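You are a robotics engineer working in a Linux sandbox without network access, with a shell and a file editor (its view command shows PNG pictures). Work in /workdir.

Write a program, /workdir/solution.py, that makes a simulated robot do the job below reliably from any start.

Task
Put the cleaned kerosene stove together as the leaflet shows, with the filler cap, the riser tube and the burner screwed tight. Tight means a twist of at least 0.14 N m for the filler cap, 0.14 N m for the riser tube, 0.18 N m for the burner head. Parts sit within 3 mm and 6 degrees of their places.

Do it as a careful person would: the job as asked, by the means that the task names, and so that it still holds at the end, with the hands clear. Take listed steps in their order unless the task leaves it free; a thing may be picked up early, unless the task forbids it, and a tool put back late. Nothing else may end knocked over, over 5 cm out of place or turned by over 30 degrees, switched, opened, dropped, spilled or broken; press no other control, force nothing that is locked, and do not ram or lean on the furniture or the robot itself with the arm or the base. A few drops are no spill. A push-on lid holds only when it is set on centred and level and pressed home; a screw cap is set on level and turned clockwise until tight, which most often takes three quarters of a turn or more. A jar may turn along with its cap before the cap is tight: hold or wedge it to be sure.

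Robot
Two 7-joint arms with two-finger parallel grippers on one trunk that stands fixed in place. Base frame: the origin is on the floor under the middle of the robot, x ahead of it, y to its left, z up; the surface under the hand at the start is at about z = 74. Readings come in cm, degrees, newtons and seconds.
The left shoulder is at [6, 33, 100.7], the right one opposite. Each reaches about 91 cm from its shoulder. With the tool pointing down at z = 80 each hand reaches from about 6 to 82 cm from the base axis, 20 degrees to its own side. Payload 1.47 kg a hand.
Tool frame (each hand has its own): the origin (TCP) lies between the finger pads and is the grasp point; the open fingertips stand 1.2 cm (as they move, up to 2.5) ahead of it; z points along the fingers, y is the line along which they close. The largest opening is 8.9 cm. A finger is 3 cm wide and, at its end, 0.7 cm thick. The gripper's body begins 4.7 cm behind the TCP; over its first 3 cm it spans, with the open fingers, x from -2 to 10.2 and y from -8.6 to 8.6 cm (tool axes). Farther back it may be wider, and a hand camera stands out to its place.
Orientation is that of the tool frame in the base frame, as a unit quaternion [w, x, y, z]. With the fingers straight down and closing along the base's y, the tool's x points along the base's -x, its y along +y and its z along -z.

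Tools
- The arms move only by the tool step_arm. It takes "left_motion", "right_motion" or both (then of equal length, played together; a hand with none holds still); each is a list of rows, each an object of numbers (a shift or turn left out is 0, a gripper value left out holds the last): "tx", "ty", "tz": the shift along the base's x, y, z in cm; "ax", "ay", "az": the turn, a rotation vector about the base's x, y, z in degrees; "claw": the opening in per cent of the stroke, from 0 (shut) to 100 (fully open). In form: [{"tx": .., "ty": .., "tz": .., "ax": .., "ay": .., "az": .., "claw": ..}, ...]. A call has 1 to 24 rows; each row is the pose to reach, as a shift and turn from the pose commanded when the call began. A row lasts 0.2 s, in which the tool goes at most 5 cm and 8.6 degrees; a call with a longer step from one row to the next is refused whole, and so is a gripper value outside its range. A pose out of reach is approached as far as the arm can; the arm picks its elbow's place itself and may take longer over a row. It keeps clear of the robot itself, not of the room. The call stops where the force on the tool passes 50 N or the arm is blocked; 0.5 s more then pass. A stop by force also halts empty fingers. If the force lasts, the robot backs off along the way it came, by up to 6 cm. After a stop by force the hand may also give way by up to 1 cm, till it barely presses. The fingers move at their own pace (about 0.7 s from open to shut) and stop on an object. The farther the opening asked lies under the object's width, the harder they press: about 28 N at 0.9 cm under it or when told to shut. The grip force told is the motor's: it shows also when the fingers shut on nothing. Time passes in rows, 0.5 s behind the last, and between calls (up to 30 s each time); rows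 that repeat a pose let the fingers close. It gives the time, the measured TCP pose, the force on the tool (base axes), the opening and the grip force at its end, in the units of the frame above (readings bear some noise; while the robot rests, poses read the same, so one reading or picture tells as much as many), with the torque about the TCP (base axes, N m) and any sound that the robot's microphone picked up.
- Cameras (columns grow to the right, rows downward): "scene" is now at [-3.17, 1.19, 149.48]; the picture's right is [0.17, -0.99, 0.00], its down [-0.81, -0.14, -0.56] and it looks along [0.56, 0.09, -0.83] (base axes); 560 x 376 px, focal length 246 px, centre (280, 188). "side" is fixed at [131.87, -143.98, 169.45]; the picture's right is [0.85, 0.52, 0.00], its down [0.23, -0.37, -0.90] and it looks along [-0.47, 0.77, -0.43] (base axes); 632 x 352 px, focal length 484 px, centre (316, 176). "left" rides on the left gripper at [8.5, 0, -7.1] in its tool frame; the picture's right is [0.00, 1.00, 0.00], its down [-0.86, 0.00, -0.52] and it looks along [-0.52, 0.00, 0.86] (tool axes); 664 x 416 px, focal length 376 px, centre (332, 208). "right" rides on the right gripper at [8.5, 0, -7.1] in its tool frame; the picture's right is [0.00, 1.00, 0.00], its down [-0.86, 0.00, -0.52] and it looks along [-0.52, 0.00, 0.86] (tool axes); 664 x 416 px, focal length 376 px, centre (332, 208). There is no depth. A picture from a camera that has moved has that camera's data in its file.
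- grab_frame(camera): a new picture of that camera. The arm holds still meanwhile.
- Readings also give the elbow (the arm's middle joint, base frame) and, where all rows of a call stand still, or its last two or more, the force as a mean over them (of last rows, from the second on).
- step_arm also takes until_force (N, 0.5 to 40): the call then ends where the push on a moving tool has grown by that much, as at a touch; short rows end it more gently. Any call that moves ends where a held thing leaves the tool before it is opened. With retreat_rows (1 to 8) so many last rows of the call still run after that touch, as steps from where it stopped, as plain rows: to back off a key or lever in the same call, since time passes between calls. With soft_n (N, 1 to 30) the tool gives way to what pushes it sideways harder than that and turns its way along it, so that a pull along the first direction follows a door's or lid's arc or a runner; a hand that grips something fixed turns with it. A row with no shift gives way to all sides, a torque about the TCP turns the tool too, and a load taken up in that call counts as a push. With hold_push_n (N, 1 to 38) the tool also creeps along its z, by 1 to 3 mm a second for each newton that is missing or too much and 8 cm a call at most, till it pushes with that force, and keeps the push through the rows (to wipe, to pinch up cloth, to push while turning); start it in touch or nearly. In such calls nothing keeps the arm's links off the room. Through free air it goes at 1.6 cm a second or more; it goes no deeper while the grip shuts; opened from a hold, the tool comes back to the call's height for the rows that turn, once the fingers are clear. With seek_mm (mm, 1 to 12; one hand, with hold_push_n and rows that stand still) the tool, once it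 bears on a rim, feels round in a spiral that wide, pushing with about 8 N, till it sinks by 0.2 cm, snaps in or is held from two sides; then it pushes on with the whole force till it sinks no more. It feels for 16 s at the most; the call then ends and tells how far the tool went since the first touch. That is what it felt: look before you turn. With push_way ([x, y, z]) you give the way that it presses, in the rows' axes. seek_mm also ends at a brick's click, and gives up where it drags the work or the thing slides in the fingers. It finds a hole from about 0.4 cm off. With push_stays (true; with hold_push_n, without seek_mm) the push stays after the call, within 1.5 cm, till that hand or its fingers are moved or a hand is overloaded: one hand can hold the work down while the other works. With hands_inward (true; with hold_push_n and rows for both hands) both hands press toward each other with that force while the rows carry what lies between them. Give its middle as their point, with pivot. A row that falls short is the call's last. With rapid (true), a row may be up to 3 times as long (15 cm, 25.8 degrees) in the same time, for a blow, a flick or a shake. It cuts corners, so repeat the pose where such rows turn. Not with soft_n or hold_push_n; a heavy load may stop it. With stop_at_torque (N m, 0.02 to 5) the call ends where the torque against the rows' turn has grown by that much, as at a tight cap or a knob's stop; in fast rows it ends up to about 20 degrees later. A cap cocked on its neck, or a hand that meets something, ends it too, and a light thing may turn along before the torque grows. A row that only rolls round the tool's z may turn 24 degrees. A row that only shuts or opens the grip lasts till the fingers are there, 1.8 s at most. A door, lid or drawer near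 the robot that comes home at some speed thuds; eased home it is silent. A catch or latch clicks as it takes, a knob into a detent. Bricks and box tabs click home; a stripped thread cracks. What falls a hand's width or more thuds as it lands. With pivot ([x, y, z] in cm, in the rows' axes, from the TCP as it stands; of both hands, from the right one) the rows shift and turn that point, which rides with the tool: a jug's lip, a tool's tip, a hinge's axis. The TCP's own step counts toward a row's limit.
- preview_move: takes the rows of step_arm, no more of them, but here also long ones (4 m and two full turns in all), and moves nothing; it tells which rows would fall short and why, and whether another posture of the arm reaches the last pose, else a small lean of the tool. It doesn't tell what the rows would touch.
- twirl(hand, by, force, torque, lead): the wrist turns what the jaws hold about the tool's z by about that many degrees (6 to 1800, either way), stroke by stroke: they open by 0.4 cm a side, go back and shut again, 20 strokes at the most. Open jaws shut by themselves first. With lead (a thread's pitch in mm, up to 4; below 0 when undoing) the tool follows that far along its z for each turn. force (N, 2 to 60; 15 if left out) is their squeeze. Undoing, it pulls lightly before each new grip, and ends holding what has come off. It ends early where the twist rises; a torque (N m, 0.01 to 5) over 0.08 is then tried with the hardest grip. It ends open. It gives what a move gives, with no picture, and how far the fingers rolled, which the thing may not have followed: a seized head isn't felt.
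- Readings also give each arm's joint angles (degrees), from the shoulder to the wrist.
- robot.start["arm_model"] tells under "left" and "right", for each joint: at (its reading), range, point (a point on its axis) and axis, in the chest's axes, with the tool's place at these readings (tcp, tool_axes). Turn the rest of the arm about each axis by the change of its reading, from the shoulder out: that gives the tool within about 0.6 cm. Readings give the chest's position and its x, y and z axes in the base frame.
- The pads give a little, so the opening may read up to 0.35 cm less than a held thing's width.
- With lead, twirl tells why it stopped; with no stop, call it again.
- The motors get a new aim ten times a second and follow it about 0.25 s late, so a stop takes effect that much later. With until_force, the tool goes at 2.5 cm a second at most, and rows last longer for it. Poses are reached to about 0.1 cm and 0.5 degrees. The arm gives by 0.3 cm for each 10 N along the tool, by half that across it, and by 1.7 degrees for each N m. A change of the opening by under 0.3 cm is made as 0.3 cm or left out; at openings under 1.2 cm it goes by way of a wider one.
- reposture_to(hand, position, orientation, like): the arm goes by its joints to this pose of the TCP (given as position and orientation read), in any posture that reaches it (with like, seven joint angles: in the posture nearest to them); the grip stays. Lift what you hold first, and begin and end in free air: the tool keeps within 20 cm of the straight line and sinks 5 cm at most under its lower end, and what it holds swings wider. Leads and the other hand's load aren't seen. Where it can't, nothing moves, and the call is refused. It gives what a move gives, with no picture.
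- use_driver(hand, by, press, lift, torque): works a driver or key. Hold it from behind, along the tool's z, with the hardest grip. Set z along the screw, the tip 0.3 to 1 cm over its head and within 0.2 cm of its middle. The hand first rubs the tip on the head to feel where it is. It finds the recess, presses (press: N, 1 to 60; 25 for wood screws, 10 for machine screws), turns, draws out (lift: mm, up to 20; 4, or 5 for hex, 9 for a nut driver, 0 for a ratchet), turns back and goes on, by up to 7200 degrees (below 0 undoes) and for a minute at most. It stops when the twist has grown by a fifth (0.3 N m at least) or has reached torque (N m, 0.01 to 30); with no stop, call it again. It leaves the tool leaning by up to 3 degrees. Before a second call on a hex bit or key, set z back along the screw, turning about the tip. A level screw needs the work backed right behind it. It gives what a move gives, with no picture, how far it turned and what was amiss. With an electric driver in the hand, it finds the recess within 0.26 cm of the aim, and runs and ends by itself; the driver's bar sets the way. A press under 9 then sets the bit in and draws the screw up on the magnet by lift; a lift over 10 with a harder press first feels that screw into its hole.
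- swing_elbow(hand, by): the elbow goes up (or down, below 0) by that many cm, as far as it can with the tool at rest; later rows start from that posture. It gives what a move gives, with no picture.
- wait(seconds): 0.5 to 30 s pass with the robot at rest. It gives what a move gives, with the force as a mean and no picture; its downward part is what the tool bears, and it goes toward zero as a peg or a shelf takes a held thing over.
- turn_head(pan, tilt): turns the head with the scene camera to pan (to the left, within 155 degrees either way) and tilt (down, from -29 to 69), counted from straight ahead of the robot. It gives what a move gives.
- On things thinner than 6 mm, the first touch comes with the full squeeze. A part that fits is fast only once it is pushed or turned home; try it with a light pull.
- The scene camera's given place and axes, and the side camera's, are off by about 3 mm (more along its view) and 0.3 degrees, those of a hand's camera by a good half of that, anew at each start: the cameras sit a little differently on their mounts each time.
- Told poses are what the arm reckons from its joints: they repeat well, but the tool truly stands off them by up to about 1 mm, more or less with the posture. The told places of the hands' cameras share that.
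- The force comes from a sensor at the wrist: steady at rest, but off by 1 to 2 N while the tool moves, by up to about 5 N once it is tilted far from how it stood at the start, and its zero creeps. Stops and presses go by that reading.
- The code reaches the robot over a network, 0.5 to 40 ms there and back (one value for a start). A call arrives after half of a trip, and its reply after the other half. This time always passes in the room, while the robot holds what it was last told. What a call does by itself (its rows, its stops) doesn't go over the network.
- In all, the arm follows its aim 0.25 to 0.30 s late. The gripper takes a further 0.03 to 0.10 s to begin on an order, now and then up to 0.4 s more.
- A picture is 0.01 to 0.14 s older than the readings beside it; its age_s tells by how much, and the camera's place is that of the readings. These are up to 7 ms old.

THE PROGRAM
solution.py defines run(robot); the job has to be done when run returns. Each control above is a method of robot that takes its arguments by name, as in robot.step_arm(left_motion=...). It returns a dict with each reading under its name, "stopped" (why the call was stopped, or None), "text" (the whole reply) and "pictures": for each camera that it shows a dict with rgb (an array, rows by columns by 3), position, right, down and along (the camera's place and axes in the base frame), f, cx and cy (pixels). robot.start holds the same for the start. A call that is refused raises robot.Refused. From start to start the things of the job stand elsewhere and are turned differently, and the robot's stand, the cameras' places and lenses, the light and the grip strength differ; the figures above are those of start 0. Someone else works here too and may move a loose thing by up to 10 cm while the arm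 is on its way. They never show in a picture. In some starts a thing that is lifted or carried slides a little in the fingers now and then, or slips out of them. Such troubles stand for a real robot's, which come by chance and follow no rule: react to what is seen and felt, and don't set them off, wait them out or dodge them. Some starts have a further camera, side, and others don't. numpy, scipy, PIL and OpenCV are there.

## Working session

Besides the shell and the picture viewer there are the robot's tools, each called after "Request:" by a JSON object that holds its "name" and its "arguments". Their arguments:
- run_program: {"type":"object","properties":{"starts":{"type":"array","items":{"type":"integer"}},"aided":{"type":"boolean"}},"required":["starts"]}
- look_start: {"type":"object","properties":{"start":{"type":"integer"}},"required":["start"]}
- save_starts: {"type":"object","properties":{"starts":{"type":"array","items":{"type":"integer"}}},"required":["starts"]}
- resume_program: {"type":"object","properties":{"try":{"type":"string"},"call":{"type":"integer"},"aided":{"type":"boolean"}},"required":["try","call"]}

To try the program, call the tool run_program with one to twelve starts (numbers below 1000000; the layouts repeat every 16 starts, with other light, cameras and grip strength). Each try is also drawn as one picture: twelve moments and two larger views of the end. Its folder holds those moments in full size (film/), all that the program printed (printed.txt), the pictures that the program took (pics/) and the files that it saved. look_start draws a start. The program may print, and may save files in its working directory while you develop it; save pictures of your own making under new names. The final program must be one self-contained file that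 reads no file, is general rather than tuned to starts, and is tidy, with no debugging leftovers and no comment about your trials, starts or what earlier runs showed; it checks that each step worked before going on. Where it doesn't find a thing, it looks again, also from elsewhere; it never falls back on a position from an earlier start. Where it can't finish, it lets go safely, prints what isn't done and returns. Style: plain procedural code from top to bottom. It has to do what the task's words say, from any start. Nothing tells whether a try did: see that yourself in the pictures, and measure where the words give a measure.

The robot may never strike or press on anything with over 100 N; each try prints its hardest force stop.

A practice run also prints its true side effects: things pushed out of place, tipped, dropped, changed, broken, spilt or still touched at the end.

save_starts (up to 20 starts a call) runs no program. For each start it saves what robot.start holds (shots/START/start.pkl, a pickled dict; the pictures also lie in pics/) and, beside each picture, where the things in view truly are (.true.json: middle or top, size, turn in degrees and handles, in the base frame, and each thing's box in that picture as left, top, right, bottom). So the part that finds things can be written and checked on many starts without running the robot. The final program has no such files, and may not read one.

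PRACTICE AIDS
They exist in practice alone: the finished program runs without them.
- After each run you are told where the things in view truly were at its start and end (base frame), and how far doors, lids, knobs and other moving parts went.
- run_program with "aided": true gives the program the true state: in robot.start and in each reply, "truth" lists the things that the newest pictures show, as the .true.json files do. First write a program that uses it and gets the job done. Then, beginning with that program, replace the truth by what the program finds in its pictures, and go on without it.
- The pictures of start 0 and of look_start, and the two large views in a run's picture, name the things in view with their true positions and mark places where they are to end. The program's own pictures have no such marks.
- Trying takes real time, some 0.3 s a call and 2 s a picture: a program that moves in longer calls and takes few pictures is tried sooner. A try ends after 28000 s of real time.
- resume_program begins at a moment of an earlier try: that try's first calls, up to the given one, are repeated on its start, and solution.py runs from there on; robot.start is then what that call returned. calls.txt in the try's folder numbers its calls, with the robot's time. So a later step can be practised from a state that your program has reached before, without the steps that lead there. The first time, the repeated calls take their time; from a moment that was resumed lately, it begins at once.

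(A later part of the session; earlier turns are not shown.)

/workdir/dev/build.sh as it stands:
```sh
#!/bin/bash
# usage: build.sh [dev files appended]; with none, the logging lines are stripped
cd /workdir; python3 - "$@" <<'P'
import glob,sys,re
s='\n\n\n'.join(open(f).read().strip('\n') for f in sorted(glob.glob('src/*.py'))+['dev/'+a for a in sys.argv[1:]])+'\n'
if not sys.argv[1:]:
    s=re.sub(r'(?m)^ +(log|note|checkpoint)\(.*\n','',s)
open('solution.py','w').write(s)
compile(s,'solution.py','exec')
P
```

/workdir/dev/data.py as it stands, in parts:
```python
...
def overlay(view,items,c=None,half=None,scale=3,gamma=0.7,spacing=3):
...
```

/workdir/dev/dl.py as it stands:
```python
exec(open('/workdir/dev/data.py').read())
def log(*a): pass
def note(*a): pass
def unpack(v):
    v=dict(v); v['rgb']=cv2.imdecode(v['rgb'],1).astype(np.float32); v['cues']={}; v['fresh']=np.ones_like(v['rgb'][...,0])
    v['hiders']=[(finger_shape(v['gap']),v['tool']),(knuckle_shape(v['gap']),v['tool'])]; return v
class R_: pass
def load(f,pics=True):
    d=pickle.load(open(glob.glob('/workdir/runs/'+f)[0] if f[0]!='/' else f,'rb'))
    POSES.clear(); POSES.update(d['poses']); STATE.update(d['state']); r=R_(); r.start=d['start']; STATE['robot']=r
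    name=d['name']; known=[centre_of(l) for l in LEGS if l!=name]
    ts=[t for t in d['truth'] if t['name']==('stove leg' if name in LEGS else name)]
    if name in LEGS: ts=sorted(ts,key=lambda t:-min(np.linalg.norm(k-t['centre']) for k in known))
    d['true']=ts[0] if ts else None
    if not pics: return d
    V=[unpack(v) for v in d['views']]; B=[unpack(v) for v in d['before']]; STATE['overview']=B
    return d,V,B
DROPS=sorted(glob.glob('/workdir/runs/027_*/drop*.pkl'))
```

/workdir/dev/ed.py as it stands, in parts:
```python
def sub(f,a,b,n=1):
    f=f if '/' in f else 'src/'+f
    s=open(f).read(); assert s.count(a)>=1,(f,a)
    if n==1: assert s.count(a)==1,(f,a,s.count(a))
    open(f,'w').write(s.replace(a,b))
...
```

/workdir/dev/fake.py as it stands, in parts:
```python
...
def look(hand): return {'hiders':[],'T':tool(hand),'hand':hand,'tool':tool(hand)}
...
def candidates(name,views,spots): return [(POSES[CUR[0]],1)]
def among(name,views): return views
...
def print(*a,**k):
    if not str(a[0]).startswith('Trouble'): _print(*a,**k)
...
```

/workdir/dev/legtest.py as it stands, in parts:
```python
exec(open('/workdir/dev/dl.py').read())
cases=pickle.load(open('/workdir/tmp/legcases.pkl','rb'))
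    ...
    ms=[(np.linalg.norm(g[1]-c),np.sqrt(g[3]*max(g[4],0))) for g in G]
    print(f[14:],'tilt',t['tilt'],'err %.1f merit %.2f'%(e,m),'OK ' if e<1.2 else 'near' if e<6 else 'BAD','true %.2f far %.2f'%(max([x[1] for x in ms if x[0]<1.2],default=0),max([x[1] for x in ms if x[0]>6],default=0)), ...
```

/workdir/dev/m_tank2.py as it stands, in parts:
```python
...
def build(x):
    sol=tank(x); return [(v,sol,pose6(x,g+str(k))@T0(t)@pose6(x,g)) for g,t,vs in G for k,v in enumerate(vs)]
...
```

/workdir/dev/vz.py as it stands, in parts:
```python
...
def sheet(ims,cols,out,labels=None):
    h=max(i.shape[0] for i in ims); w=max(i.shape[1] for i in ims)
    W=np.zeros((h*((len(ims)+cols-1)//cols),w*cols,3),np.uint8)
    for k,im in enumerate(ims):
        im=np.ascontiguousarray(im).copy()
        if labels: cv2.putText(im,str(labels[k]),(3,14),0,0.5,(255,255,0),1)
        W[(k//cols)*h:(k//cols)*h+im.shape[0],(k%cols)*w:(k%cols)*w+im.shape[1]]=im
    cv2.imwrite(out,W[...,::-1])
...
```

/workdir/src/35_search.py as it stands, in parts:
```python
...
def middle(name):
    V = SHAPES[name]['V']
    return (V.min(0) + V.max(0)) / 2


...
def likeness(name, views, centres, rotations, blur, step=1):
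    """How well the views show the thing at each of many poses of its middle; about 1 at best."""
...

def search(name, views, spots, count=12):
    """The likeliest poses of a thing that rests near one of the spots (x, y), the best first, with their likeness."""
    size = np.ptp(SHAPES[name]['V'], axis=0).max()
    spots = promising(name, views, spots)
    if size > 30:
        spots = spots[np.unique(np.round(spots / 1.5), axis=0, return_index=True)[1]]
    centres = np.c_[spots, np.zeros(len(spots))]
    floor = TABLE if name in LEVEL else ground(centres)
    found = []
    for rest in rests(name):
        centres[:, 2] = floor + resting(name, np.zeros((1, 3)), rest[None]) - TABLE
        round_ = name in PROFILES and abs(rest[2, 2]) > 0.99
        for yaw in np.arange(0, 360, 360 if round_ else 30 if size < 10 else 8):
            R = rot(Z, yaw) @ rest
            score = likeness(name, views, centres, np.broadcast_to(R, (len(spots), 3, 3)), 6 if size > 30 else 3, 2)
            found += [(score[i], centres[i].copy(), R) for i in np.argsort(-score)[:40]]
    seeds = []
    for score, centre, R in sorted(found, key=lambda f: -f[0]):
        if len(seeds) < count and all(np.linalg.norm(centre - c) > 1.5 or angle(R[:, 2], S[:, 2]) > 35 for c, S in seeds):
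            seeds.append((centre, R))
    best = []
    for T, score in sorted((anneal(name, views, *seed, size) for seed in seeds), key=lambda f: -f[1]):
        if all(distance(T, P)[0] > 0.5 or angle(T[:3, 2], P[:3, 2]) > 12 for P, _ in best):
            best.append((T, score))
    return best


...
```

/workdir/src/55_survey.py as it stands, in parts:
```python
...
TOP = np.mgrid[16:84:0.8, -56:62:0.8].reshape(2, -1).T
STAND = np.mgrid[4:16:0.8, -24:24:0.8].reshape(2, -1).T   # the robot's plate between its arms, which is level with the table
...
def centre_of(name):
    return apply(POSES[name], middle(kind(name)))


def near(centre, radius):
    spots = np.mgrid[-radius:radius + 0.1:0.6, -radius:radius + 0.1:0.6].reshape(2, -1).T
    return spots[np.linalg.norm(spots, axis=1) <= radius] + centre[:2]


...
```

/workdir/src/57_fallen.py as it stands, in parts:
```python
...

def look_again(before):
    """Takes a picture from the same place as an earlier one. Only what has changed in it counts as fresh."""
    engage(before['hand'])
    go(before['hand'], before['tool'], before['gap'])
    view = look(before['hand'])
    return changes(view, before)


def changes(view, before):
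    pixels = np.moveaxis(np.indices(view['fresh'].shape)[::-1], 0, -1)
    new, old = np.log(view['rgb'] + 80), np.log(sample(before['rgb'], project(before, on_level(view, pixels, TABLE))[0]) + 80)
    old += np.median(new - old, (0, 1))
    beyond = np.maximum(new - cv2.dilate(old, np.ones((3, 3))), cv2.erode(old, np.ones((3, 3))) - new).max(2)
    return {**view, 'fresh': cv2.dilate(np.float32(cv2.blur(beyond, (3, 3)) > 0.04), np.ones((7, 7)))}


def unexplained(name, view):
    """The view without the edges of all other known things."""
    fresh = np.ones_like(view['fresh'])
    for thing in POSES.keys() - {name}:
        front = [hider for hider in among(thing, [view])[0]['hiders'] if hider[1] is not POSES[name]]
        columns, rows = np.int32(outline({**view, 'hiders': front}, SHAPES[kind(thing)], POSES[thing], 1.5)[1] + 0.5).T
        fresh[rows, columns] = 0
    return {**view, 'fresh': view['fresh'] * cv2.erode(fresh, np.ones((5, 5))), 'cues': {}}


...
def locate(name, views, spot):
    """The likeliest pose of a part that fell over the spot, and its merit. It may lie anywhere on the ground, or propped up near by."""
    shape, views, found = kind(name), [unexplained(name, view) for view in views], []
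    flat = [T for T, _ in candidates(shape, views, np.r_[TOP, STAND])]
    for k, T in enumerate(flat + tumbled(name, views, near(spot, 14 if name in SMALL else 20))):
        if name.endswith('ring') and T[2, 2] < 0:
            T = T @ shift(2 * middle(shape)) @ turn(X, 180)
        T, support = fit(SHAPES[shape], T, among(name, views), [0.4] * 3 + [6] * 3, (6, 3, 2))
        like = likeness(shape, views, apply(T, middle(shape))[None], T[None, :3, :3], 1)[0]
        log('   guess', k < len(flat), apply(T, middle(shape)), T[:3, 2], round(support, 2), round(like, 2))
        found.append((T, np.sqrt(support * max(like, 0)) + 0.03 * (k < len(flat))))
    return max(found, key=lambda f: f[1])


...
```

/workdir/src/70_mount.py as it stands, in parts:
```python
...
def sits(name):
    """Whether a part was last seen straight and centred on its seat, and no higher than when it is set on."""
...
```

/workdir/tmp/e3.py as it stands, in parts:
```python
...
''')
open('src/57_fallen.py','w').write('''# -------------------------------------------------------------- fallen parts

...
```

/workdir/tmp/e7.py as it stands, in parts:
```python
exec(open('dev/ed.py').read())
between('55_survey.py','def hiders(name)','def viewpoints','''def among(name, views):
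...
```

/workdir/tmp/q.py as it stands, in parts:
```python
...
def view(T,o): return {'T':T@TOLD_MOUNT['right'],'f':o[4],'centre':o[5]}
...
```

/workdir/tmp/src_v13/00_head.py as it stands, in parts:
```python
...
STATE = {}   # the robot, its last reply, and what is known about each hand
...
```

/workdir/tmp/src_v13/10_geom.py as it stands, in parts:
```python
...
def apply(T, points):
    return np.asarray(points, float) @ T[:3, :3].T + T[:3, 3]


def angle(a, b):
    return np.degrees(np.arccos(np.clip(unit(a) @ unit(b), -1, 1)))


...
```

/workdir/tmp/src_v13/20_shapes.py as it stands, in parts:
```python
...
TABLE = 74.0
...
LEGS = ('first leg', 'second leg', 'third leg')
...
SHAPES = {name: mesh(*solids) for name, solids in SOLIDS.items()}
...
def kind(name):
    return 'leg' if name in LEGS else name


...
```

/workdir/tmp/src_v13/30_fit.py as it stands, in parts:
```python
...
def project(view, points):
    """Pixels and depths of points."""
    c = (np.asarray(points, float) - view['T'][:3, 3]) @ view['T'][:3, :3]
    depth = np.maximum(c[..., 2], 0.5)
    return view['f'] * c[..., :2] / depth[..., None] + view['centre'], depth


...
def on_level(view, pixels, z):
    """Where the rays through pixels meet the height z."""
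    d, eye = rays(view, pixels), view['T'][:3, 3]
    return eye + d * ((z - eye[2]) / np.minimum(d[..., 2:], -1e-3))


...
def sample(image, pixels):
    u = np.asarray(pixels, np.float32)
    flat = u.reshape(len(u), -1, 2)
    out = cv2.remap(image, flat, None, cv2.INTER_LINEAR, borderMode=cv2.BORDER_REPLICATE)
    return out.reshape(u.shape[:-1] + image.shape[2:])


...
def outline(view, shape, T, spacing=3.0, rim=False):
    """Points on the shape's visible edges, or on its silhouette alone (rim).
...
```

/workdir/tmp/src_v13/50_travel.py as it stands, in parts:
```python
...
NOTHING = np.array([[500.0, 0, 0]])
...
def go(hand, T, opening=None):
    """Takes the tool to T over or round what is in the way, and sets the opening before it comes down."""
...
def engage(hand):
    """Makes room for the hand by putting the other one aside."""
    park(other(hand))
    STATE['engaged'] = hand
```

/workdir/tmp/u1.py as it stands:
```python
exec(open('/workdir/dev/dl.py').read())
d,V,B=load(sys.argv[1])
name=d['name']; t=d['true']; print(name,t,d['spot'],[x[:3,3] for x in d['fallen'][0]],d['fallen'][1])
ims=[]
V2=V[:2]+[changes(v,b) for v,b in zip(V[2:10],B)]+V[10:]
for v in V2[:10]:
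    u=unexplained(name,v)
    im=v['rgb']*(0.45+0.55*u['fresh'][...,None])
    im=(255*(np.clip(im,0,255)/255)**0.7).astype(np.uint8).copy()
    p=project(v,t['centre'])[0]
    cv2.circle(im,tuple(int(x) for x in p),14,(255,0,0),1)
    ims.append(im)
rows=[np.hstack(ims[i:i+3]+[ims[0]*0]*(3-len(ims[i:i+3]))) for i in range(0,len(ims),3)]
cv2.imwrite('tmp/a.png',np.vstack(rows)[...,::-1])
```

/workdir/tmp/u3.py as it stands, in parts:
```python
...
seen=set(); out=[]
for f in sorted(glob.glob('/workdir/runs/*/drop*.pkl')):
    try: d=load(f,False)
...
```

```bash
cd /workdir && export OMP_NUM_THREADS=1 && cat > tmp/u5.py <<'E'
exec(open('/workdir/dev/dl.py').read())
G=[]
def log(*a):
    if a[0]=='   guess': G.append(a[1:])
ims=[];lab=[]
for f in sys.argv[2:]:
    d,V,B=load(f); name=d['name']; t=d['true']; c=np.array(t['centre']); G.clear()
    STATE.setdefault('clutter',NOTHING)
    V2=V[:2]+[changes(v,b) for v,b in zip(V[2:10],B)]+V[10:]
    T,m=locate(name,V2,d.get('spot',centre_of(name)))
    print(f,len(V),t['centre'],t['tilt'],t['yaw'],'->',apply(T,middle('leg')),T[:3,2],round(m,2), 'far',[round(float(np.sqrt(g[3]*max(g[4],0))),2) for g in G if np.linalg.norm(g[1]-c)>6],flush=True)
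    good=sorted(V2,key=lambda v:-len(outline(among(name,[v])[0],SHAPES['leg'],T)[0]))[:2]
    for v in good: ims.append(overlay(v,[(SHAPES['leg'],T)],scale=460,spacing=5)); lab.append(f)
sheet(ims,4,sys.argv[1],lab)
E
(python3 tmp/u5.py tmp/b.png 039_start1/drop0951.pkl 039_start1/drop0955.pkl 039_start1/drop1005.pkl 039_start8/drop0879.pkl 039_start8/drop0885.pkl > tmp/u5b.txt 2>&1 &); python3 tmp/u5.py tmp/a.png 027_start53/drop0520.pkl 030_start48/drop0245.pkl 030_start61/drop0177.pkl; sleep 150; cat tmp/u5b.txt
```

```text
027_start53/drop0520.pkl 10 [60.7, 7.1, 74.7] 78 92.0 -> [61.68  3.84 75.11] [-0.14  0.99  0.1 ] 0.43 far [0.38, 0.36, 0.35]
030_start48/drop0245.pkl 10 [36.8, 0.5, 75.7] 99 14.0 -> [39.07  1.38 76.96] [-0.25  0.95 -0.2 ] 0.49 far []
030_start61/drop0177.pkl 10 [49.0, -17.5, 76.8] 90 159.0 -> [57.6   7.46 74.33] [ 0.54 -0.84  0.  ] 0.77 far [0.74, 0.68, 0.62, 0.57, 0.57, 0.74, 0.72, 0.6, 0.66, 0.61, 0.62, 0.59, 0.59]
039_start1/drop0951.pkl 12 [44.2, 11.0, 74.2] 90 107.0 -> [44.08 10.88 74.53] [ 0.95  0.3  -0.01] 0.49 far []
039_start1/drop0955.pkl 14 [44.2, 11.0, 74.2] 90 107.0 -> [44.11 10.87 74.46] [ 0.96  0.3  -0.01] 0.47 far [0.31, 0.29, 0.29, 0.27, 0.31, 0.27, 0.29, 0.25, 0.31, 0.29, 0.31, 0.25]
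039_start1/drop1005.pkl 14 [44.2, 11.0, 74.2] 90 107.0 -> [ 17.41 -14.05  73.55] [ 0.03 -1.    0.03] 0.43 far [0.4, 0.4, 0.39, 0.37, 0.34, 0.14, 0.12, 0.25, 0.29, 0.27, 0.2, 0.0, 0.36]
039_start8/drop0879.pkl 12 [40.5, 35.3, 77.6] 105 35.0 -> [24.83 59.66 76.37] [-0.01  1.    0.  ] 0.33 far [0.29, 0.3, 0.25, 0.27, 0.27, 0.22, 0.25, 0.22, 0.22, 0.24, 0.21, 0.24, 0.2]
```

View /workdir/tmp/a.png

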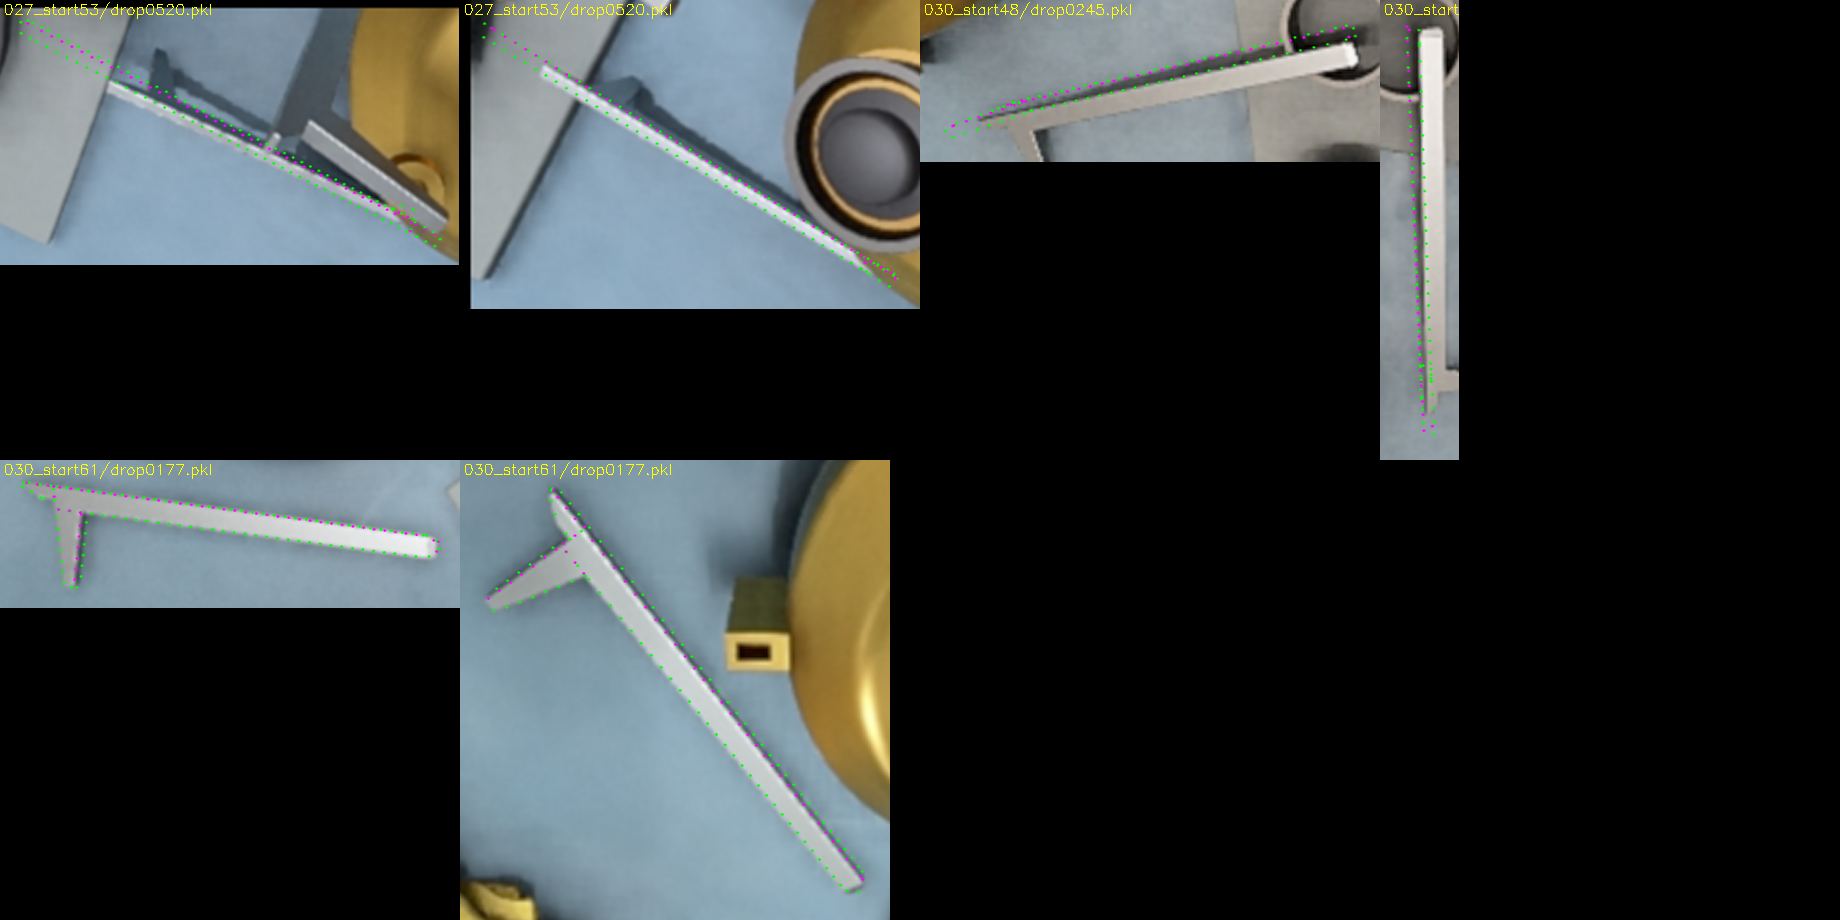

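```bash
cd /workdir && export OMP_NUM_THREADS=1 && python3 - <<'E'
exec(open('dev/ed.py').read())
sub('src/57_fallen.py',"""    \"\"\"The likeliest pose of a part that fell over the spot, and its merit. It may lie anywhere on the ground, or propped up near by.\"\"\"
    shape, views, found = kind(name), [unexplained(name, view) for view in views], []
    flat = [T for T, _ in candidates(shape, views, np.r_[TOP, STAND])]
""","""    \"\"\"The likeliest pose of a part that fell over the spot, and its merit. It may lie anywhere on the ground, or propped up near by.

    Any straight edge looks much like a leg, so a leg must also show as a change in the pictures that were taken twice.
    \"\"\"
    shape, views, found = kind(name), [unexplained(name, view) for view in views], []
    telling = [view for view in views if 'again' in view or name not in LEGS]
    flat = [T for T, _ in candidates(shape, telling, np.r_[TOP, STAND])]
""")
sub('src/57_fallen.py',"""        like = likeness(shape, views, apply(T, middle(shape))[None], T[None, :3, :3], 1)[0]
        log('   guess', k < len(flat), apply(T, middle(shape)), T[:3, 2], round(support, 2), round(like, 2))
""","""        like, told = (likeness(shape, some, apply(T, middle(shape))[None], T[None, :3, :3], 1)[0] for some in (views, telling))
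        like = min(like, 1.5 * told)
        log('   guess', k < len(flat), apply(T, middle(shape)), T[:3, 2], round(support, 2), round(like, 2), round(told, 2))
""")
sub('src/57_fallen.py',"return {**view, 'fresh': cv2.dilate(np.float32(cv2.blur","return {**view, 'again': True, 'fresh': cv2.dilate(np.float32(cv2.blur")
sub('tmp/u5.py',"round(m,2), 'far'","round(m,2),'told',[(round(float(g[4]),2),round(float(g[5]),2)) for g in G if np.linalg.norm(g[1]-c)<1.2][:1], 'far'")
E
cat tmp/u5b.txt | tail -1; (python3 tmp/u5.py tmp/b.png 039_start1/drop1005.pkl 039_start8/drop0874.pkl 039_start8/drop0879.pkl 039_start8/drop0885.pkl 039_start1/drop0946.pkl 039_start1/drop0793.pkl 030_start52/drop0132.pkl 030_start61/drop0077.pkl > tmp/u5b.txt 2>&1 &); python3 tmp/u5.py tmp/a.png 027_start53/drop0520.pkl 030_start48/drop0245.pkl 027_start56/drop0542.pkl 032_start133/drop0297.pkl 027_start53/drop0597.pkl 030_start53/drop0077.pkl 030_start53/drop0145.pkl 030_start56/drop0251.pkl; sleep 45; cat tmp/u5b.txt
```

```text
039_start8/drop0885.pkl 14 [40.5, 35.3, 77.6] 105 35.0 -> [24.74 61.2  76.29] [-0.  1.  0.] 0.42 far [0.36, 0.39, 0.34, 0.36, 0.34, 0.37, 0.38, 0.38, 0.39, 0.35, 0.3, 0.33, 0.35]
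027_start53/drop0520.pkl 10 [60.7, 7.1, 74.7] 78 92.0 -> [61.56  4.24 75.15] [-0.14  0.98  0.13] 0.43 told [] far [0.33, 0.33, 0.27, 0.32, 0.33, 0.3]
030_start48/drop0245.pkl 10 [36.8, 0.5, 75.7] 99 14.0 -> [39.13 -0.22 73.91] [ 0.25 -0.95  0.2 ] 0.51 told [] far []
027_start56/drop0542.pkl 10 [44.9, 35.4, 77.7] 107 -173.0 -> [44.85 35.43 77.82] [-0.14  0.94 -0.3 ] 0.42 told [(0.41, 0.35)] far []
032_start133/drop0297.pkl 10 [46.3, 4.9, 78.4] 66 -6.0 -> [46.17  4.92 78.58] [-0.04  0.92  0.4 ] 0.45 told [(0.47, 0.44)] far [0.09, 0.14, 0.08, 0.19, 0.07]
027_start53/drop0597.pkl 10 [52.3, 25.1, 74.2] 90 -90.0 -> [52.42 24.83 73.71] [ 1.    0.01 -0.02] 0.48 told [(0.6, 0.72)] far [0.39, 0.37, 0.36]
030_start53/drop0077.pkl 10 [55.8, 27.8, 75.0] 90 -88.0 -> [55.98 27.84 74.24] [1.   0.04 0.01] 0.5 told [(0.62, 0.6)] far []
030_start53/drop0145.pkl 10 [62.9, 7.2, 74.2] 90 21.0 -> [62.75  7.26 74.6 ] [ 0.35 -0.94  0.03] 0.5 told [(0.55, 0.64)] far []
030_start56/drop0251.pkl 10 [42.7, 33.3, 78.0] 90 -161.0 -> [42.71 33.28 78.12] [-0.32  0.95 -0.  ] 0.53 told [(0.58, 0.66)] far [0.38]
039_start1/drop1005.pkl 14 [44.2, 11.0, 74.2] 90 107.0 -> [ 17.43 -20.    73.58] [ 0.01 -1.    0.02] 0.43 told [] far [0.39, 0.4, 0.4, 0.11, 0.0, 0.0, -0.0, 0.03, -0.0, 0.0, 0.0, -0.0]
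039_start8/drop0874.pkl 10 [40.5, 35.3, 77.6] 105 35.0 -> [38.83 41.41 75.63] [ 0.57 -0.77  0.29] 0.23 told [] far [0.2, 0.2, 0.2, 0.0, 0.0, 0.0, 0.0, 0.0, 0.0, 0.0, 0.0]
039_start8/drop0879.pkl 12 [40.5, 35.3, 77.6] 105 35.0 -> [38.93 41.71 77.06] [-0.58  0.81 -0.01] 0.18 told [] far [0.12, 0.15, 0.15, 0.09, 0.11, 0.09, 0.1, 0.1, 0.13, 0.09, 0.09]
039_start8/drop0885.pkl 14 [40.5, 35.3, 77.6] 105 35.0 -> [41.68 37.72 76.84] [-0.57  0.82 -0.02] 0.19 told [] far [0.11, 0.13, 0.14, 0.0, 0.0, 0.0, 0.0, 0.0, 0.0, 0.0, 0.0]
039_start1/drop0946.pkl 10 [44.2, 11.0, 74.2] 90 107.0 -> [44.08 10.88 74.58] [ 0.95  0.3  -0.02] 0.51 told [(0.54, 0.5)] far []
039_start1/drop0793.pkl 10 [54.3, 17.6, 74.7] 78 -161.0 -> [54.16 17.33 74.78] [0.92 0.32 0.21] 0.46 told [(0.63, 0.66)] far []
030_start52/drop0132.pkl 10 [50.5, 3.9, 74.7] 87 156.0 -> [50.54  4.04 75.25] [-0.4  -0.92  0.01] 0.5 told [(0.49, 0.59)] far [0.4]
030_start61/drop0077.pkl 10 [33.1, 4.4, 74.2] 90 9.0 -> [33.13  4.31 74.3 ] [-0.16  0.99  0.  ] 0.61 told [(0.57, 0.57)] far []
```

```bash
cd /workdir && export OMP_NUM_THREADS=1 && cat > tmp/u6.py <<'E'
exec(open('/workdir/dev/dl.py').read())
d,V,B=load(sys.argv[1]); name=d['name']; c=np.array(d['true']['centre'])
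U=[unexplained(name,changes(v,b)) for v,b in zip(V[2:10],B)]
for spots in (np.r_[TOP,STAND],near(c,2)):
    for T,s in search('leg',U,spots)[:6]: print(apply(T,middle('leg')),T[:3,2],T[:3,0],round(s,2),[round(float(likeness('leg',[u],apply(T,middle('leg'))[None],T[None,:3,:3],1)[0]),2) for u in U])
    print()
E
python3 tmp/u6.py 039_start1/drop1005.pkl; python3 tmp/u1.py 039_start1/drop1005.pkl >/dev/null; python3 -c "
import cv2; im=cv2.imread('tmp/a.png'); cv2.imwrite('tmp/a.png',cv2.resize(im,None,fx=.65,fy=.65,interpolation=cv2.INTER_AREA))"
```

```text
[ 17.53 -23.8   74.24] [ 0. -1.  0.] [1. 0. 0.] 0.42 [0.0, 0.12, 0.0, 0.0, 0.31, 0.5, 0.3, 0.0]
[ 17.53 -24.72  74.24] [ 0. -1.  0.] [1. 0. 0.] 0.42 [0.0, 0.11, 0.0, 0.0, 0.31, 0.48, 0.3, 0.0]
[20.71 39.28 76.24] [-0.  1.  0.] [ 0. -0.  1.] 0.41 [0.46, 0.24, 0.0, -0.0, 0.0, 0.0, 0.0, 0.0]
[43.85 12.72 76.24] [-0.96 -0.3   0.  ] [0. 0. 1.] 0.39 [0.0, 0.61, 0.57, 0.27, 0.0, -0.02, 0.24, 0.0]
[ 17.52 -20.33  74.24] [ 0. -1.  0.] [1. 0. 0.] 0.39 [0.0, 0.13, 0.0, 0.0, 0.3, 0.41, 0.39, 0.0]
[18.56  5.42 74.61] [ 0.14 -0.97  0.21] [ 0.03 -0.2  -0.98] 0.38 [0.0, 0.09, 0.25, 0.0, 0.0, 0.29, 0.51, 0.0]

[44.21 10.94 74.32] [0.96 0.29 0.02] [ 0.29 -0.95 -0.05] 0.51 [0.0, 0.74, 0.57, 0.52, 0.0, 0.08, 0.18, 0.19]
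[43.82 12.73 76.24] [-0.96 -0.29  0.  ] [0. 0. 1.] 0.39 [0.0, 0.61, 0.56, 0.29, 0.0, -0.02, 0.24, 0.0]
[44.25 13.35 74.61] [0.92 0.33 0.21] [ 0.19  0.08 -0.98] 0.37 [0.0, 0.69, 0.37, 0.38, 0.0, -0.1, 0.05, 0.0]
[43.8  10.76 74.26] [-0.95 -0.3   0.01] [ 0.3  -0.95 -0.03] 0.35 [0.0, 0.58, 0.51, 0.32, 0.0, -0.01, 0.09, -0.01]
[43.33 13.14 74.62] [-0.95 -0.25  0.21] [-0.21 -0.04 -0.98] 0.32 [0.0, 0.52, 0.38, 0.39, 0.0, 0.02, 0.04, 0.0]
[42.47 12.04 74.61] [ 0.95 -0.22  0.21] [ 0.2  -0.07 -0.98] 0.07 [0.0, 0.08, 0.07, 0.04, 0.0, 0.04, 0.06, 0.0]
```

View /workdir/tmp/a.png

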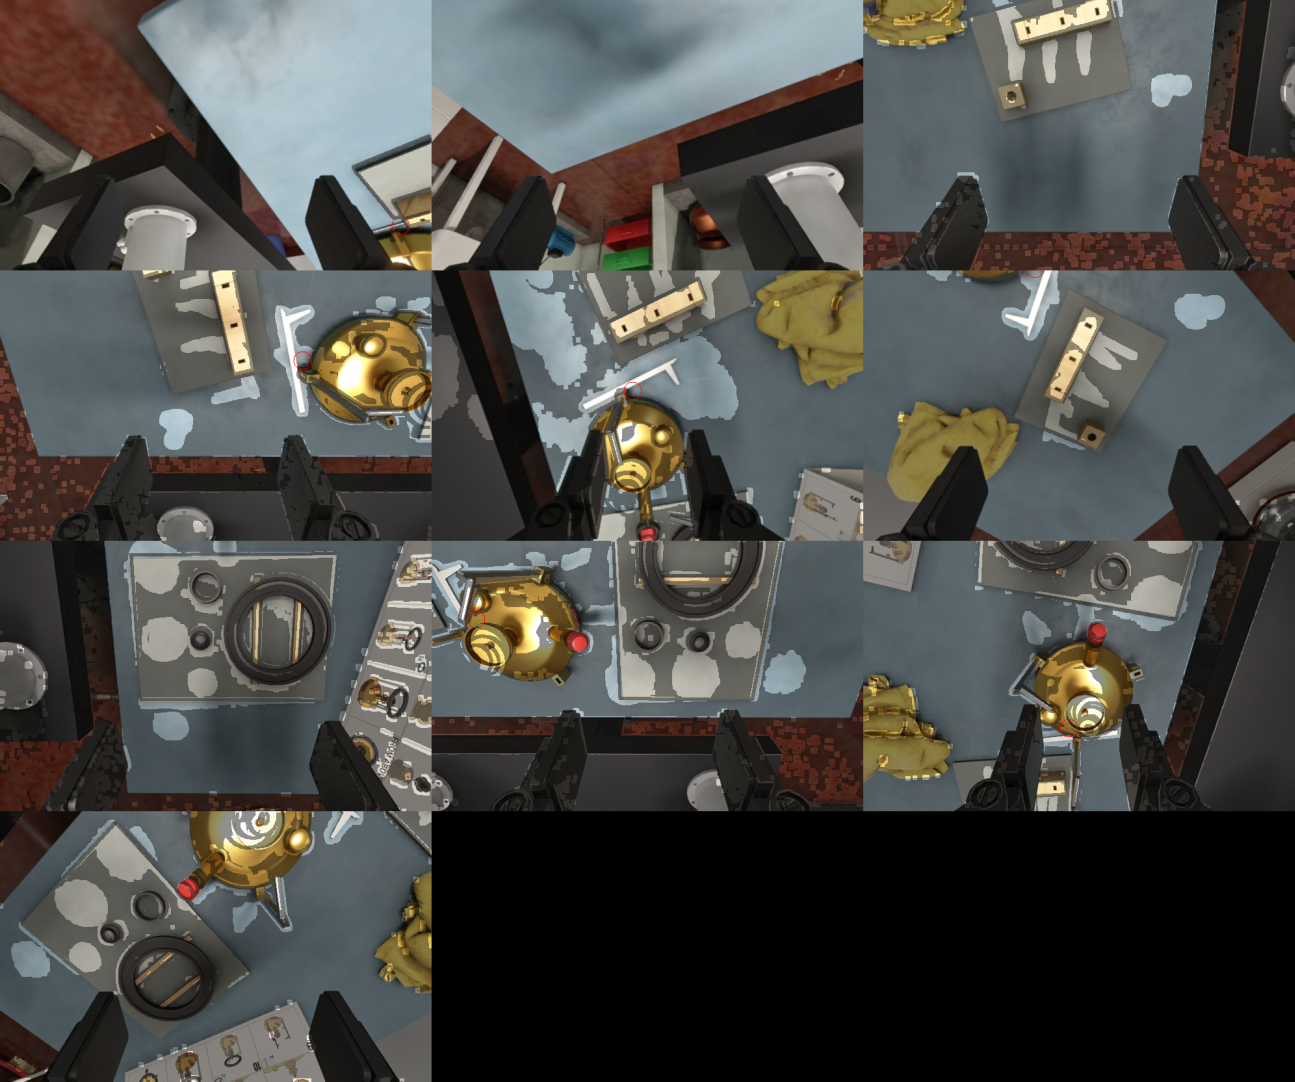

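```bash
cd /workdir && export OMP_NUM_THREADS=1 && cat > tmp/u7.py <<'E'
exec(open('/workdir/dev/dl.py').read())
def changes2(view, before):
    pixels = np.moveaxis(np.indices(view['fresh'].shape)[::-1], 0, -1)
    old = sample(before['rgb'], project(before, on_level(view, pixels, TABLE))[0])
    gain = np.median((view['rgb'] + 1) / (old + 1), (0, 1))
    new, old = np.log(view['rgb'] + 80), np.log(np.minimum(old * gain, 255) + 80)
    beyond = np.maximum(new - cv2.dilate(old, np.ones((3, 3))), cv2.erode(old, np.ones((3, 3))) - new).max(2)
    return {**view, 'gain':gain,'fresh': cv2.dilate(np.float32(cv2.blur(beyond, (3, 3)) > 0.04), np.ones((7, 7)))}
for f in ['039_start1/drop1005.pkl','039_start1/drop0946.pkl','039_start8/drop0874.pkl','039_start14/drop1166.pkl','039_start2/drop0849.pkl','039_start9/drop0842.pkl','027_start53/drop0520.pkl','027_start56/drop0542.pkl']:
    d,V,B=load(f)
    print(f,np.array([changes(v,b)['fresh'].mean() for v,b in zip(V[2:10],B)]),np.array([changes2(v,b)['fresh'].mean() for v,b in zip(V[2:10],B)]),np.array([changes2(v,b)['gain'][1] for v,b in zip(V[2:10],B)]))
E
python3 tmp/u7.py
```

```text
039_start1/drop1005.pkl [0.24 0.35 0.29 0.07 0.37 0.38 0.29 0.19] [0.06 0.16 0.29 0.07 0.21 0.22 0.15 0.19] [1.15 1.15 1.01 0.98 0.85 1.16 1.12 0.96]
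039_start1/drop0946.pkl [0.12 0.16 0.31 0.08 0.18 0.29 0.26 0.2 ] [0.06 0.16 0.32 0.08 0.19 0.25 0.26 0.2 ] [1.11 1.03 1.01 1.03 0.95 1.09 1.   0.95]
039_start8/drop0874.pkl [0.08 0.33 0.1  0.13 0.07 0.16 0.16 0.14] [0.08 0.32 0.1  0.13 0.08 0.14 0.14 0.14] [1.   1.01 1.02 1.   0.98 0.92 1.06 0.96]
039_start14/drop1166.pkl [0.09 0.24 0.21 0.15 0.08 0.14 0.2  0.1 ] [0.07 0.2  0.12 0.13 0.08 0.14 0.14 0.1 ] [1.06 1.08 0.89 1.09 1.01 0.98 0.9  1.04]
039_start2/drop0849.pkl [0.07 0.43 0.48 0.17 0.07 0.24 0.25 0.2 ] [0.07 0.35 0.37 0.17 0.07 0.23 0.18 0.2 ] [1.03 1.12 0.85 1.09 0.94 0.93 1.08 0.98]
039_start9/drop0842.pkl [0.1  0.28 0.11 0.13 0.09 0.13 0.3  0.12] [0.07 0.21 0.1  0.1  0.08 0.13 0.16 0.12] [1.08 0.9  0.97 1.06 1.04 0.98 1.13 0.99]
027_start53/drop0520.pkl [0.21 0.12 0.12 0.33 0.09 0.15 0.15 0.42] [0.07 0.12 0.1  0.12 0.09 0.16 0.15 0.23] [1.12 0.99 1.07 1.16 1.   0.93 0.96 1.16]
027_start56/drop0542.pkl [0.12 0.27 0.09 0.1  0.07 0.1  0.14 0.1 ] [0.06 0.27 0.09 0.1  0.07 0.1  0.13 0.1 ] [0.92 0.98 1.01 1.01 1.   0.97 1.07 1.  ]
```

```bash
cd /workdir && export OMP_NUM_THREADS=1 && python3 - <<'E'
exec(open('dev/ed.py').read())
sub('src/57_fallen.py',"""def changes(view, before):
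    pixels = np.moveaxis(np.indices(view['fresh'].shape)[::-1], 0, -1)
    new, old = np.log(view['rgb'] + 80), np.log(sample(before['rgb'], project(before, on_level(view, pixels, TABLE))[0]) + 80)
    old += np.median(new - old, (0, 1))
""","""def changes(view, before):
    \"\"\"The view with only those pixels fresh that differ from the earlier one by more than the exposure does.\"\"\"
    pixels = np.moveaxis(np.indices(view['fresh'].shape)[::-1], 0, -1)
    old = sample(before['rgb'], project(before, on_level(view, pixels, TABLE))[0])
    gain = np.median((view['rgb'] + 1) / (old + 1), (0, 1))
    new, old = np.log(view['rgb'] + 80), np.log(np.minimum(old * gain, 255) + 80)
""")
sub('src/57_fallen.py',"""def look_again(before):
    \"\"\"Takes a picture from the same place as an earlier one. Only what has changed in it counts as fresh.\"\"\"
    engage(before['hand'])
    go(before['hand'], before['tool'], before['gap'])
    view = look(before['hand'])
    return changes(view, before)


""","")
sub('src/57_fallen.py',"""def unexplained(name, view):""","""def look_again(before):
    \"\"\"Takes a picture from the same place as an earlier one, to see what has changed.\"\"\"
    engage(before['hand'])
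    go(before['hand'], before['tool'], before['gap'])
    return changes(look(before['hand']), before)


def unexplained(name, view):""")
sub('src/35_search.py',"def search(name, views, spots, count=12):","def search(name, views, spots):")
sub('src/35_search.py',"    seeds = []\n","    seeds, count = [], 48 if name == 'leg' else 12\n")
E
grep -n "search(" src/*.py; cat > dev/falltest.py <<'E'
exec(open('/workdir/dev/dl.py').read())
G=[]
def log(*a):
    if a[0]=='   guess': G.append(a[1:])
seen=set(); cases=[]
for f in sorted(glob.glob('/workdir/runs/*/drop*.pkl'),reverse=True):
    d=load(f,False)
    if d['true'] and len(d['views'])==10 and 70<d['true']['centre'][2]<95 and not (d['name'] in LEGS and d['true']['tilt']<10):
        key=(f.split('/')[3],d['name'],tuple(np.round(np.array(d['true']['centre'])/8)))
        if key not in seen: seen.add(key); cases.append(f)
sel=[c for c in cases if any(a in c for a in sys.argv[1:])] if not sys.argv[1].startswith('%') else cases[int(sys.argv[1][1])::2]
print(len(sel),'cases',flush=True)
for f in sel:
    d,V,B=load(f); name=d['name']; t=d['true']; c=np.array(t['centre'])
    STATE.setdefault('clutter',NOTHING); G.clear(); t0=time.time()
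    T,m=locate(name,V[:2]+[changes(v,b) for v,b in zip(V[2:10],B)],d.get('spot',centre_of(name)))
    e=np.linalg.norm(apply(T,middle(kind(name)))-c)
    ms=[(np.linalg.norm(g[1]-c),np.sqrt(g[3]*max(g[4],0))) for g in G]
    print(f[14:],name,'tilt',t['tilt'],round(angle(T[:3,2],Z)),'err %.1f merit %.2f'%(e,m),'OK ' if e<1.2 else 'near' if e<7 else 'BAD','far %.2f'%max([x[1] for x in ms if x[0]>7],default=0),'%ds'%(time.time()-t0),flush=True)
E
(python3 dev/falltest.py %0 > tmp/fall0.txt 2>&1 &); (python3 dev/falltest.py %1 > tmp/fall1.txt 2>&1 &); sleep 560; cat tmp/fall0.txt tmp/fall1.txt
```

```text
src/35_search.py:170:def search(name, views, spots):
src/35_search.py:226:    guesses = search({'tank': 'tank body', 'rack': 'rack blocks'}.get(name, name), views, spots)
60 cases
039_start9/drop1025.pkl pan ring tilt 0 0 err 0.1 merit 0.50 OK  far 0.00 12s
039_start9/drop0766.pkl flame cap tilt 0 1 err 0.1 merit 0.57 OK  far 0.00 15s
039_start9/drop0570.pkl burner head tilt 0 0 err 0.1 merit 0.63 OK  far 0.00 12s
039_start9/drop0289.pkl riser tube tilt 90 90 err 0.1 merit 0.51 OK  far 0.00 12s
039_start9/drop0190.pkl riser tube tilt 93 93 err 0.1 merit 0.58 OK  far 0.00 12s
039_start8/drop0748.pkl flame ring tilt 0 1 err 0.2 merit 0.63 OK  far 0.00 13s
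039_start8/drop0545.pkl burner head tilt 66 66 err 0.2 merit 0.62 OK  far 0.00 12s
039_start2/drop0849.pkl first leg tilt 87 88 err 0.3 merit 0.57 OK  far 0.00 47s
039_start2/drop0700.pkl flame cap tilt 0 1 err 0.2 merit 0.53 OK  far 0.00 16s
039_start2/drop0570.pkl flame ring tilt 0 2 err 0.1 merit 0.55 OK  far 0.00 13s
039_start196/drop0904.pkl second leg tilt 85 85 err 0.2 merit 0.59 OK  far 0.00 49s
039_start196/drop0661.pkl flame cap tilt 48 45 err 0.1 merit 0.53 OK  far 0.00 15s
039_start196/drop0530.pkl flame ring tilt 0 0 err 0.1 merit 0.58 OK  far 0.00 11s
039_start14/drop1212.pkl second leg tilt 86 86 err 0.1 merit 0.80 OK  far 0.00 46s
039_start14/drop1014.pkl flame ring tilt 0 4 err 0.2 merit 0.62 OK  far 0.00 12s
039_start14/drop0924.pkl flame ring tilt 0 1 err 0.1 merit 0.55 OK  far 0.00 12s
039_start14/drop0249.pkl pump plunger tilt 88 89 err 0.2 merit 0.59 OK  far 0.11 11s
039_start1/drop0996.pkl third leg tilt 90 90 err 0.4 merit 0.45 OK  far 0.00 44s
039_start1/drop0444.pkl burner head tilt 180 179 err 0.1 merit 0.52 OK  far 0.00 11s
034_start156/drop0071.pkl filler cap tilt 0 1 err 0.1 merit 0.77 OK  far 0.00 9s
034_start152/drop0073.pkl filler cap tilt 0 1 err 0.1 merit 0.78 OK  far 0.00 9s
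034_start146/drop0072.pkl filler cap tilt 180 1 err 0.2 merit 0.86 OK  far 0.00 10s
033_start148/drop0583.pkl flame cap tilt 0 2 err 0.1 merit 0.63 OK  far 0.00 14s
033_start148/drop0074.pkl filler cap tilt 87 93 err 0.3 merit 0.69 OK  far 0.00 10s
033_start147/drop0550.pkl flame cap tilt 0 1 err 0.2 merit 0.58 OK  far 0.00 12s
033_start147/drop0072.pkl filler cap tilt 0 1 err 0.1 merit 0.75 OK  far 0.00 8s
033_start146/drop0479.pkl flame ring tilt 10 8 err 0.1 merit 0.57 OK  far 0.00 11s
033_start146/drop0072.pkl filler cap tilt 125 57 err 0.2 merit 0.66 OK  far -0.00 11s
032_start139/drop0666.pkl second leg tilt 88 89 err 0.1 merit 0.66 OK  far 0.00 42s
032_start139/drop0071.pkl filler cap tilt 0 1 err 0.1 merit 0.67 OK  far 0.00 11s
59 cases
039_start9/drop0842.pkl first leg tilt 88 92 err 0.2 merit 0.64 OK  far 0.00 47s
039_start9/drop0722.pkl flame cap tilt 0 2 err 0.1 merit 0.62 OK  far 0.00 16s
039_start9/drop0454.pkl burner head tilt 180 180 err 0.1 merit 0.67 OK  far 0.00 11s
039_start9/drop0233.pkl riser tube tilt 90 91 err 0.1 merit 0.57 OK  far 0.00 14s
039_start8/drop1544.pkl first leg tilt 105 92 err 2.4 merit 0.24 near far 0.00 43s
039_start8/drop0704.pkl flame ring tilt 15 15 err 0.2 merit 0.60 OK  far 0.00 12s
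039_start8/drop0312.pkl spirit cup tilt 0 4 err 0.2 merit 0.45 OK  far 0.00 12s
039_start2/drop0769.pkl flame cap tilt 0 6 err 0.1 merit 0.35 OK  far 0.11 17s
039_start2/drop0661.pkl flame cap tilt 0 1 err 0.2 merit 0.60 OK  far 0.00 17s
039_start2/drop0245.pkl riser tube tilt 0 0 err 0.2 merit 0.64 OK  far 0.00 11s
039_start196/drop0790.pkl flame cap tilt 0 0 err 0.2 merit 0.46 OK  far 0.00 15s
039_start196/drop0617.pkl flame cap tilt 0 2 err 0.1 merit 0.60 OK  far 0.00 15s
039_start196/drop0197.pkl pump plunger tilt 89 89 err 0.1 merit 0.60 OK  far 0.00 9s
039_start14/drop1166.pkl second leg tilt 90 90 err 0.2 merit 0.80 OK  far 0.00 46s
039_start14/drop0973.pkl flame ring tilt 0 3 err 0.2 merit 0.58 OK  far 0.00 12s
039_start14/drop0674.pkl spirit cup tilt 0 5 err 0.1 merit 0.52 OK  far 0.00 12s
039_start14/drop0200.pkl pump plunger tilt 88 89 err 0.1 merit 0.57 OK  far 0.00 10s
039_start1/drop0846.pkl second leg tilt 78 78 err 0.2 merit 0.58 OK  far 0.00 47s
039_start1/drop0238.pkl riser tube tilt 90 90 err 0.1 merit 0.70 OK  far 0.00 10s
034_start152/drop0124.pkl filler cap tilt 87 87 err 0.1 merit 0.74 OK  far 0.00 10s
034_start148/drop0074.pkl filler cap tilt 87 93 err 0.3 merit 0.68 OK  far 0.00 10s
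033_start148/drop0628.pkl flame cap tilt 0 2 err 0.1 merit 0.62 OK  far 0.00 14s
033_start148/drop0395.pkl spirit cup tilt 0 1 err 0.1 merit 0.60 OK  far 0.00 11s
033_start147/drop0598.pkl flame cap tilt 119 122 err 0.1 merit 0.41 OK  far 0.00 15s
033_start147/drop0357.pkl spirit cup tilt 0 1 err 0.1 merit 0.66 OK  far 0.00 10s
033_start146/drop0549.pkl flame cap tilt 48 43 err 0.1 merit 0.62 OK  far 0.00 13s
033_start146/drop0317.pkl spirit cup tilt 0 3 err 0.1 merit 0.56 OK  far 0.00 11s
032_start143/drop0663.pkl pan ring tilt 6 6 err 0.1 merit 0.49 OK  far 0.05 12s
032_start139/drop0276.pkl pump plunger tilt 88 88 err 0.1 merit 0.56 OK  far 0.00 9s
032_start135/drop0475.pkl flame ring tilt 180 1 err 0.1 merit 0.68 OK  far 0.02 12s
032_start133/drop0233.pkl riser tube tilt 127 127 err 0.2 merit 0.37 OK  far 0.31 11s
032_start130/drop0164.pkl pump plunger tilt 88 89 err 0.2 merit 0.54 OK  far 0.00 11s
032_start129/drop0168.pkl pump plunger tilt 88 89 err 0.2 merit 0.62 OK  far 0.00 11s
```

```bash
cd /workdir && sleep 575; tail -n +32 tmp/fall0.txt | grep -v "OK " ; tail -n +35 tmp/fall1.txt | grep -v "OK "; wc -l tmp/fall?.txt
```

```text
030_start61/drop0270.pkl third leg tilt 90 107 err 42.9 merit 0.57 BAD far 0.57 46s
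030_start61/drop0177.pkl second leg tilt 90 90 err 26.5 merit 0.77 BAD far 0.74 45s
030_start48/drop0245.pkl third leg tilt 99 80 err 3.2 merit 0.50 near far 0.00 47s
  50 tmp/fall0.txt
  52 tmp/fall1.txt
 102 total
```

```bash
cd /workdir && while pgrep -f falltest >/dev/null; do sleep 10; done; cat tmp/fall?.txt | grep -v "OK "; cat tmp/fall?.txt | grep -c "OK "; cat tmp/fall?.txt | grep "OK " | awk '{for(i=1;i<=NF;i++) if($i=="merit" && $(i+1)<0.4) print}'
```

```text
60 cases
030_start61/drop0270.pkl third leg tilt 90 107 err 42.9 merit 0.57 BAD far 0.57 46s
027_start53/drop0520.pkl second leg tilt 78 84 err 4.9 merit 0.43 near far 0.34 46s
59 cases
039_start8/drop1544.pkl first leg tilt 105 92 err 2.4 merit 0.24 near far 0.00 43s
030_start61/drop0177.pkl second leg tilt 90 90 err 26.5 merit 0.77 BAD far 0.74 45s
030_start48/drop0245.pkl third leg tilt 99 80 err 3.2 merit 0.50 near far 0.00 47s
114
027_start61/drop0283.pkl spirit cup tilt 0 5 err 0.1 merit 0.29 OK  far 0.00 10s
027_start56/drop0180.pkl riser tube tilt 0 0 err 0.1 merit 0.36 OK  far 0.00 10s
027_start55/drop0372.pkl riser tube tilt 0 0 err 0.1 merit 0.25 OK  far 0.20 12s
027_start52/drop1070.pkl flame cap tilt 0 2 err 0.1 merit 0.20 OK  far 0.13 15s
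027_start52/drop0816.pkl spirit cup tilt 0 1 err 0.1 merit 0.36 OK  far 0.17 11s
027_start50/drop0279.pkl spirit cup tilt 0 5 err 0.3 merit 0.35 OK  far 0.30 11s
027_start49/drop0643.pkl flame ring tilt 0 2 err 0.3 merit 0.24 OK  far 0.00 11s
027_start49/drop0448.pkl spirit cup tilt 0 1 err 0.1 merit 0.34 OK  far 0.00 8s
039_start2/drop0769.pkl flame cap tilt 0 6 err 0.1 merit 0.35 OK  far 0.11 17s
032_start133/drop0233.pkl riser tube tilt 127 127 err 0.2 merit 0.37 OK  far 0.31 11s
027_start61/drop0630.pkl flame cap tilt 0 4 err 0.1 merit 0.26 OK  far 0.13 16s
027_start55/drop0751.pkl flame ring tilt 0 13 err 0.2 merit 0.22 OK  far 0.19 13s
027_start52/drop0881.pkl burner head tilt 0 0 err 0.2 merit 0.35 OK  far 0.00 11s
027_start49/drop0856.pkl pan ring tilt 0 0 err 0.2 merit 0.39 OK  far 0.14 15s
```

```bash
cd /workdir && cp -r src tmp/src_v14 && dev/build.sh && python3 dev/lint.py && cp solution.py tmp/final_v14.py && dev/build.sh dbg.py
df -h /workdir | tail -1
```

```text
2192 lines; longest 140
unused top ['run']
/dev/vda        252G   13G   70G  15% /
```

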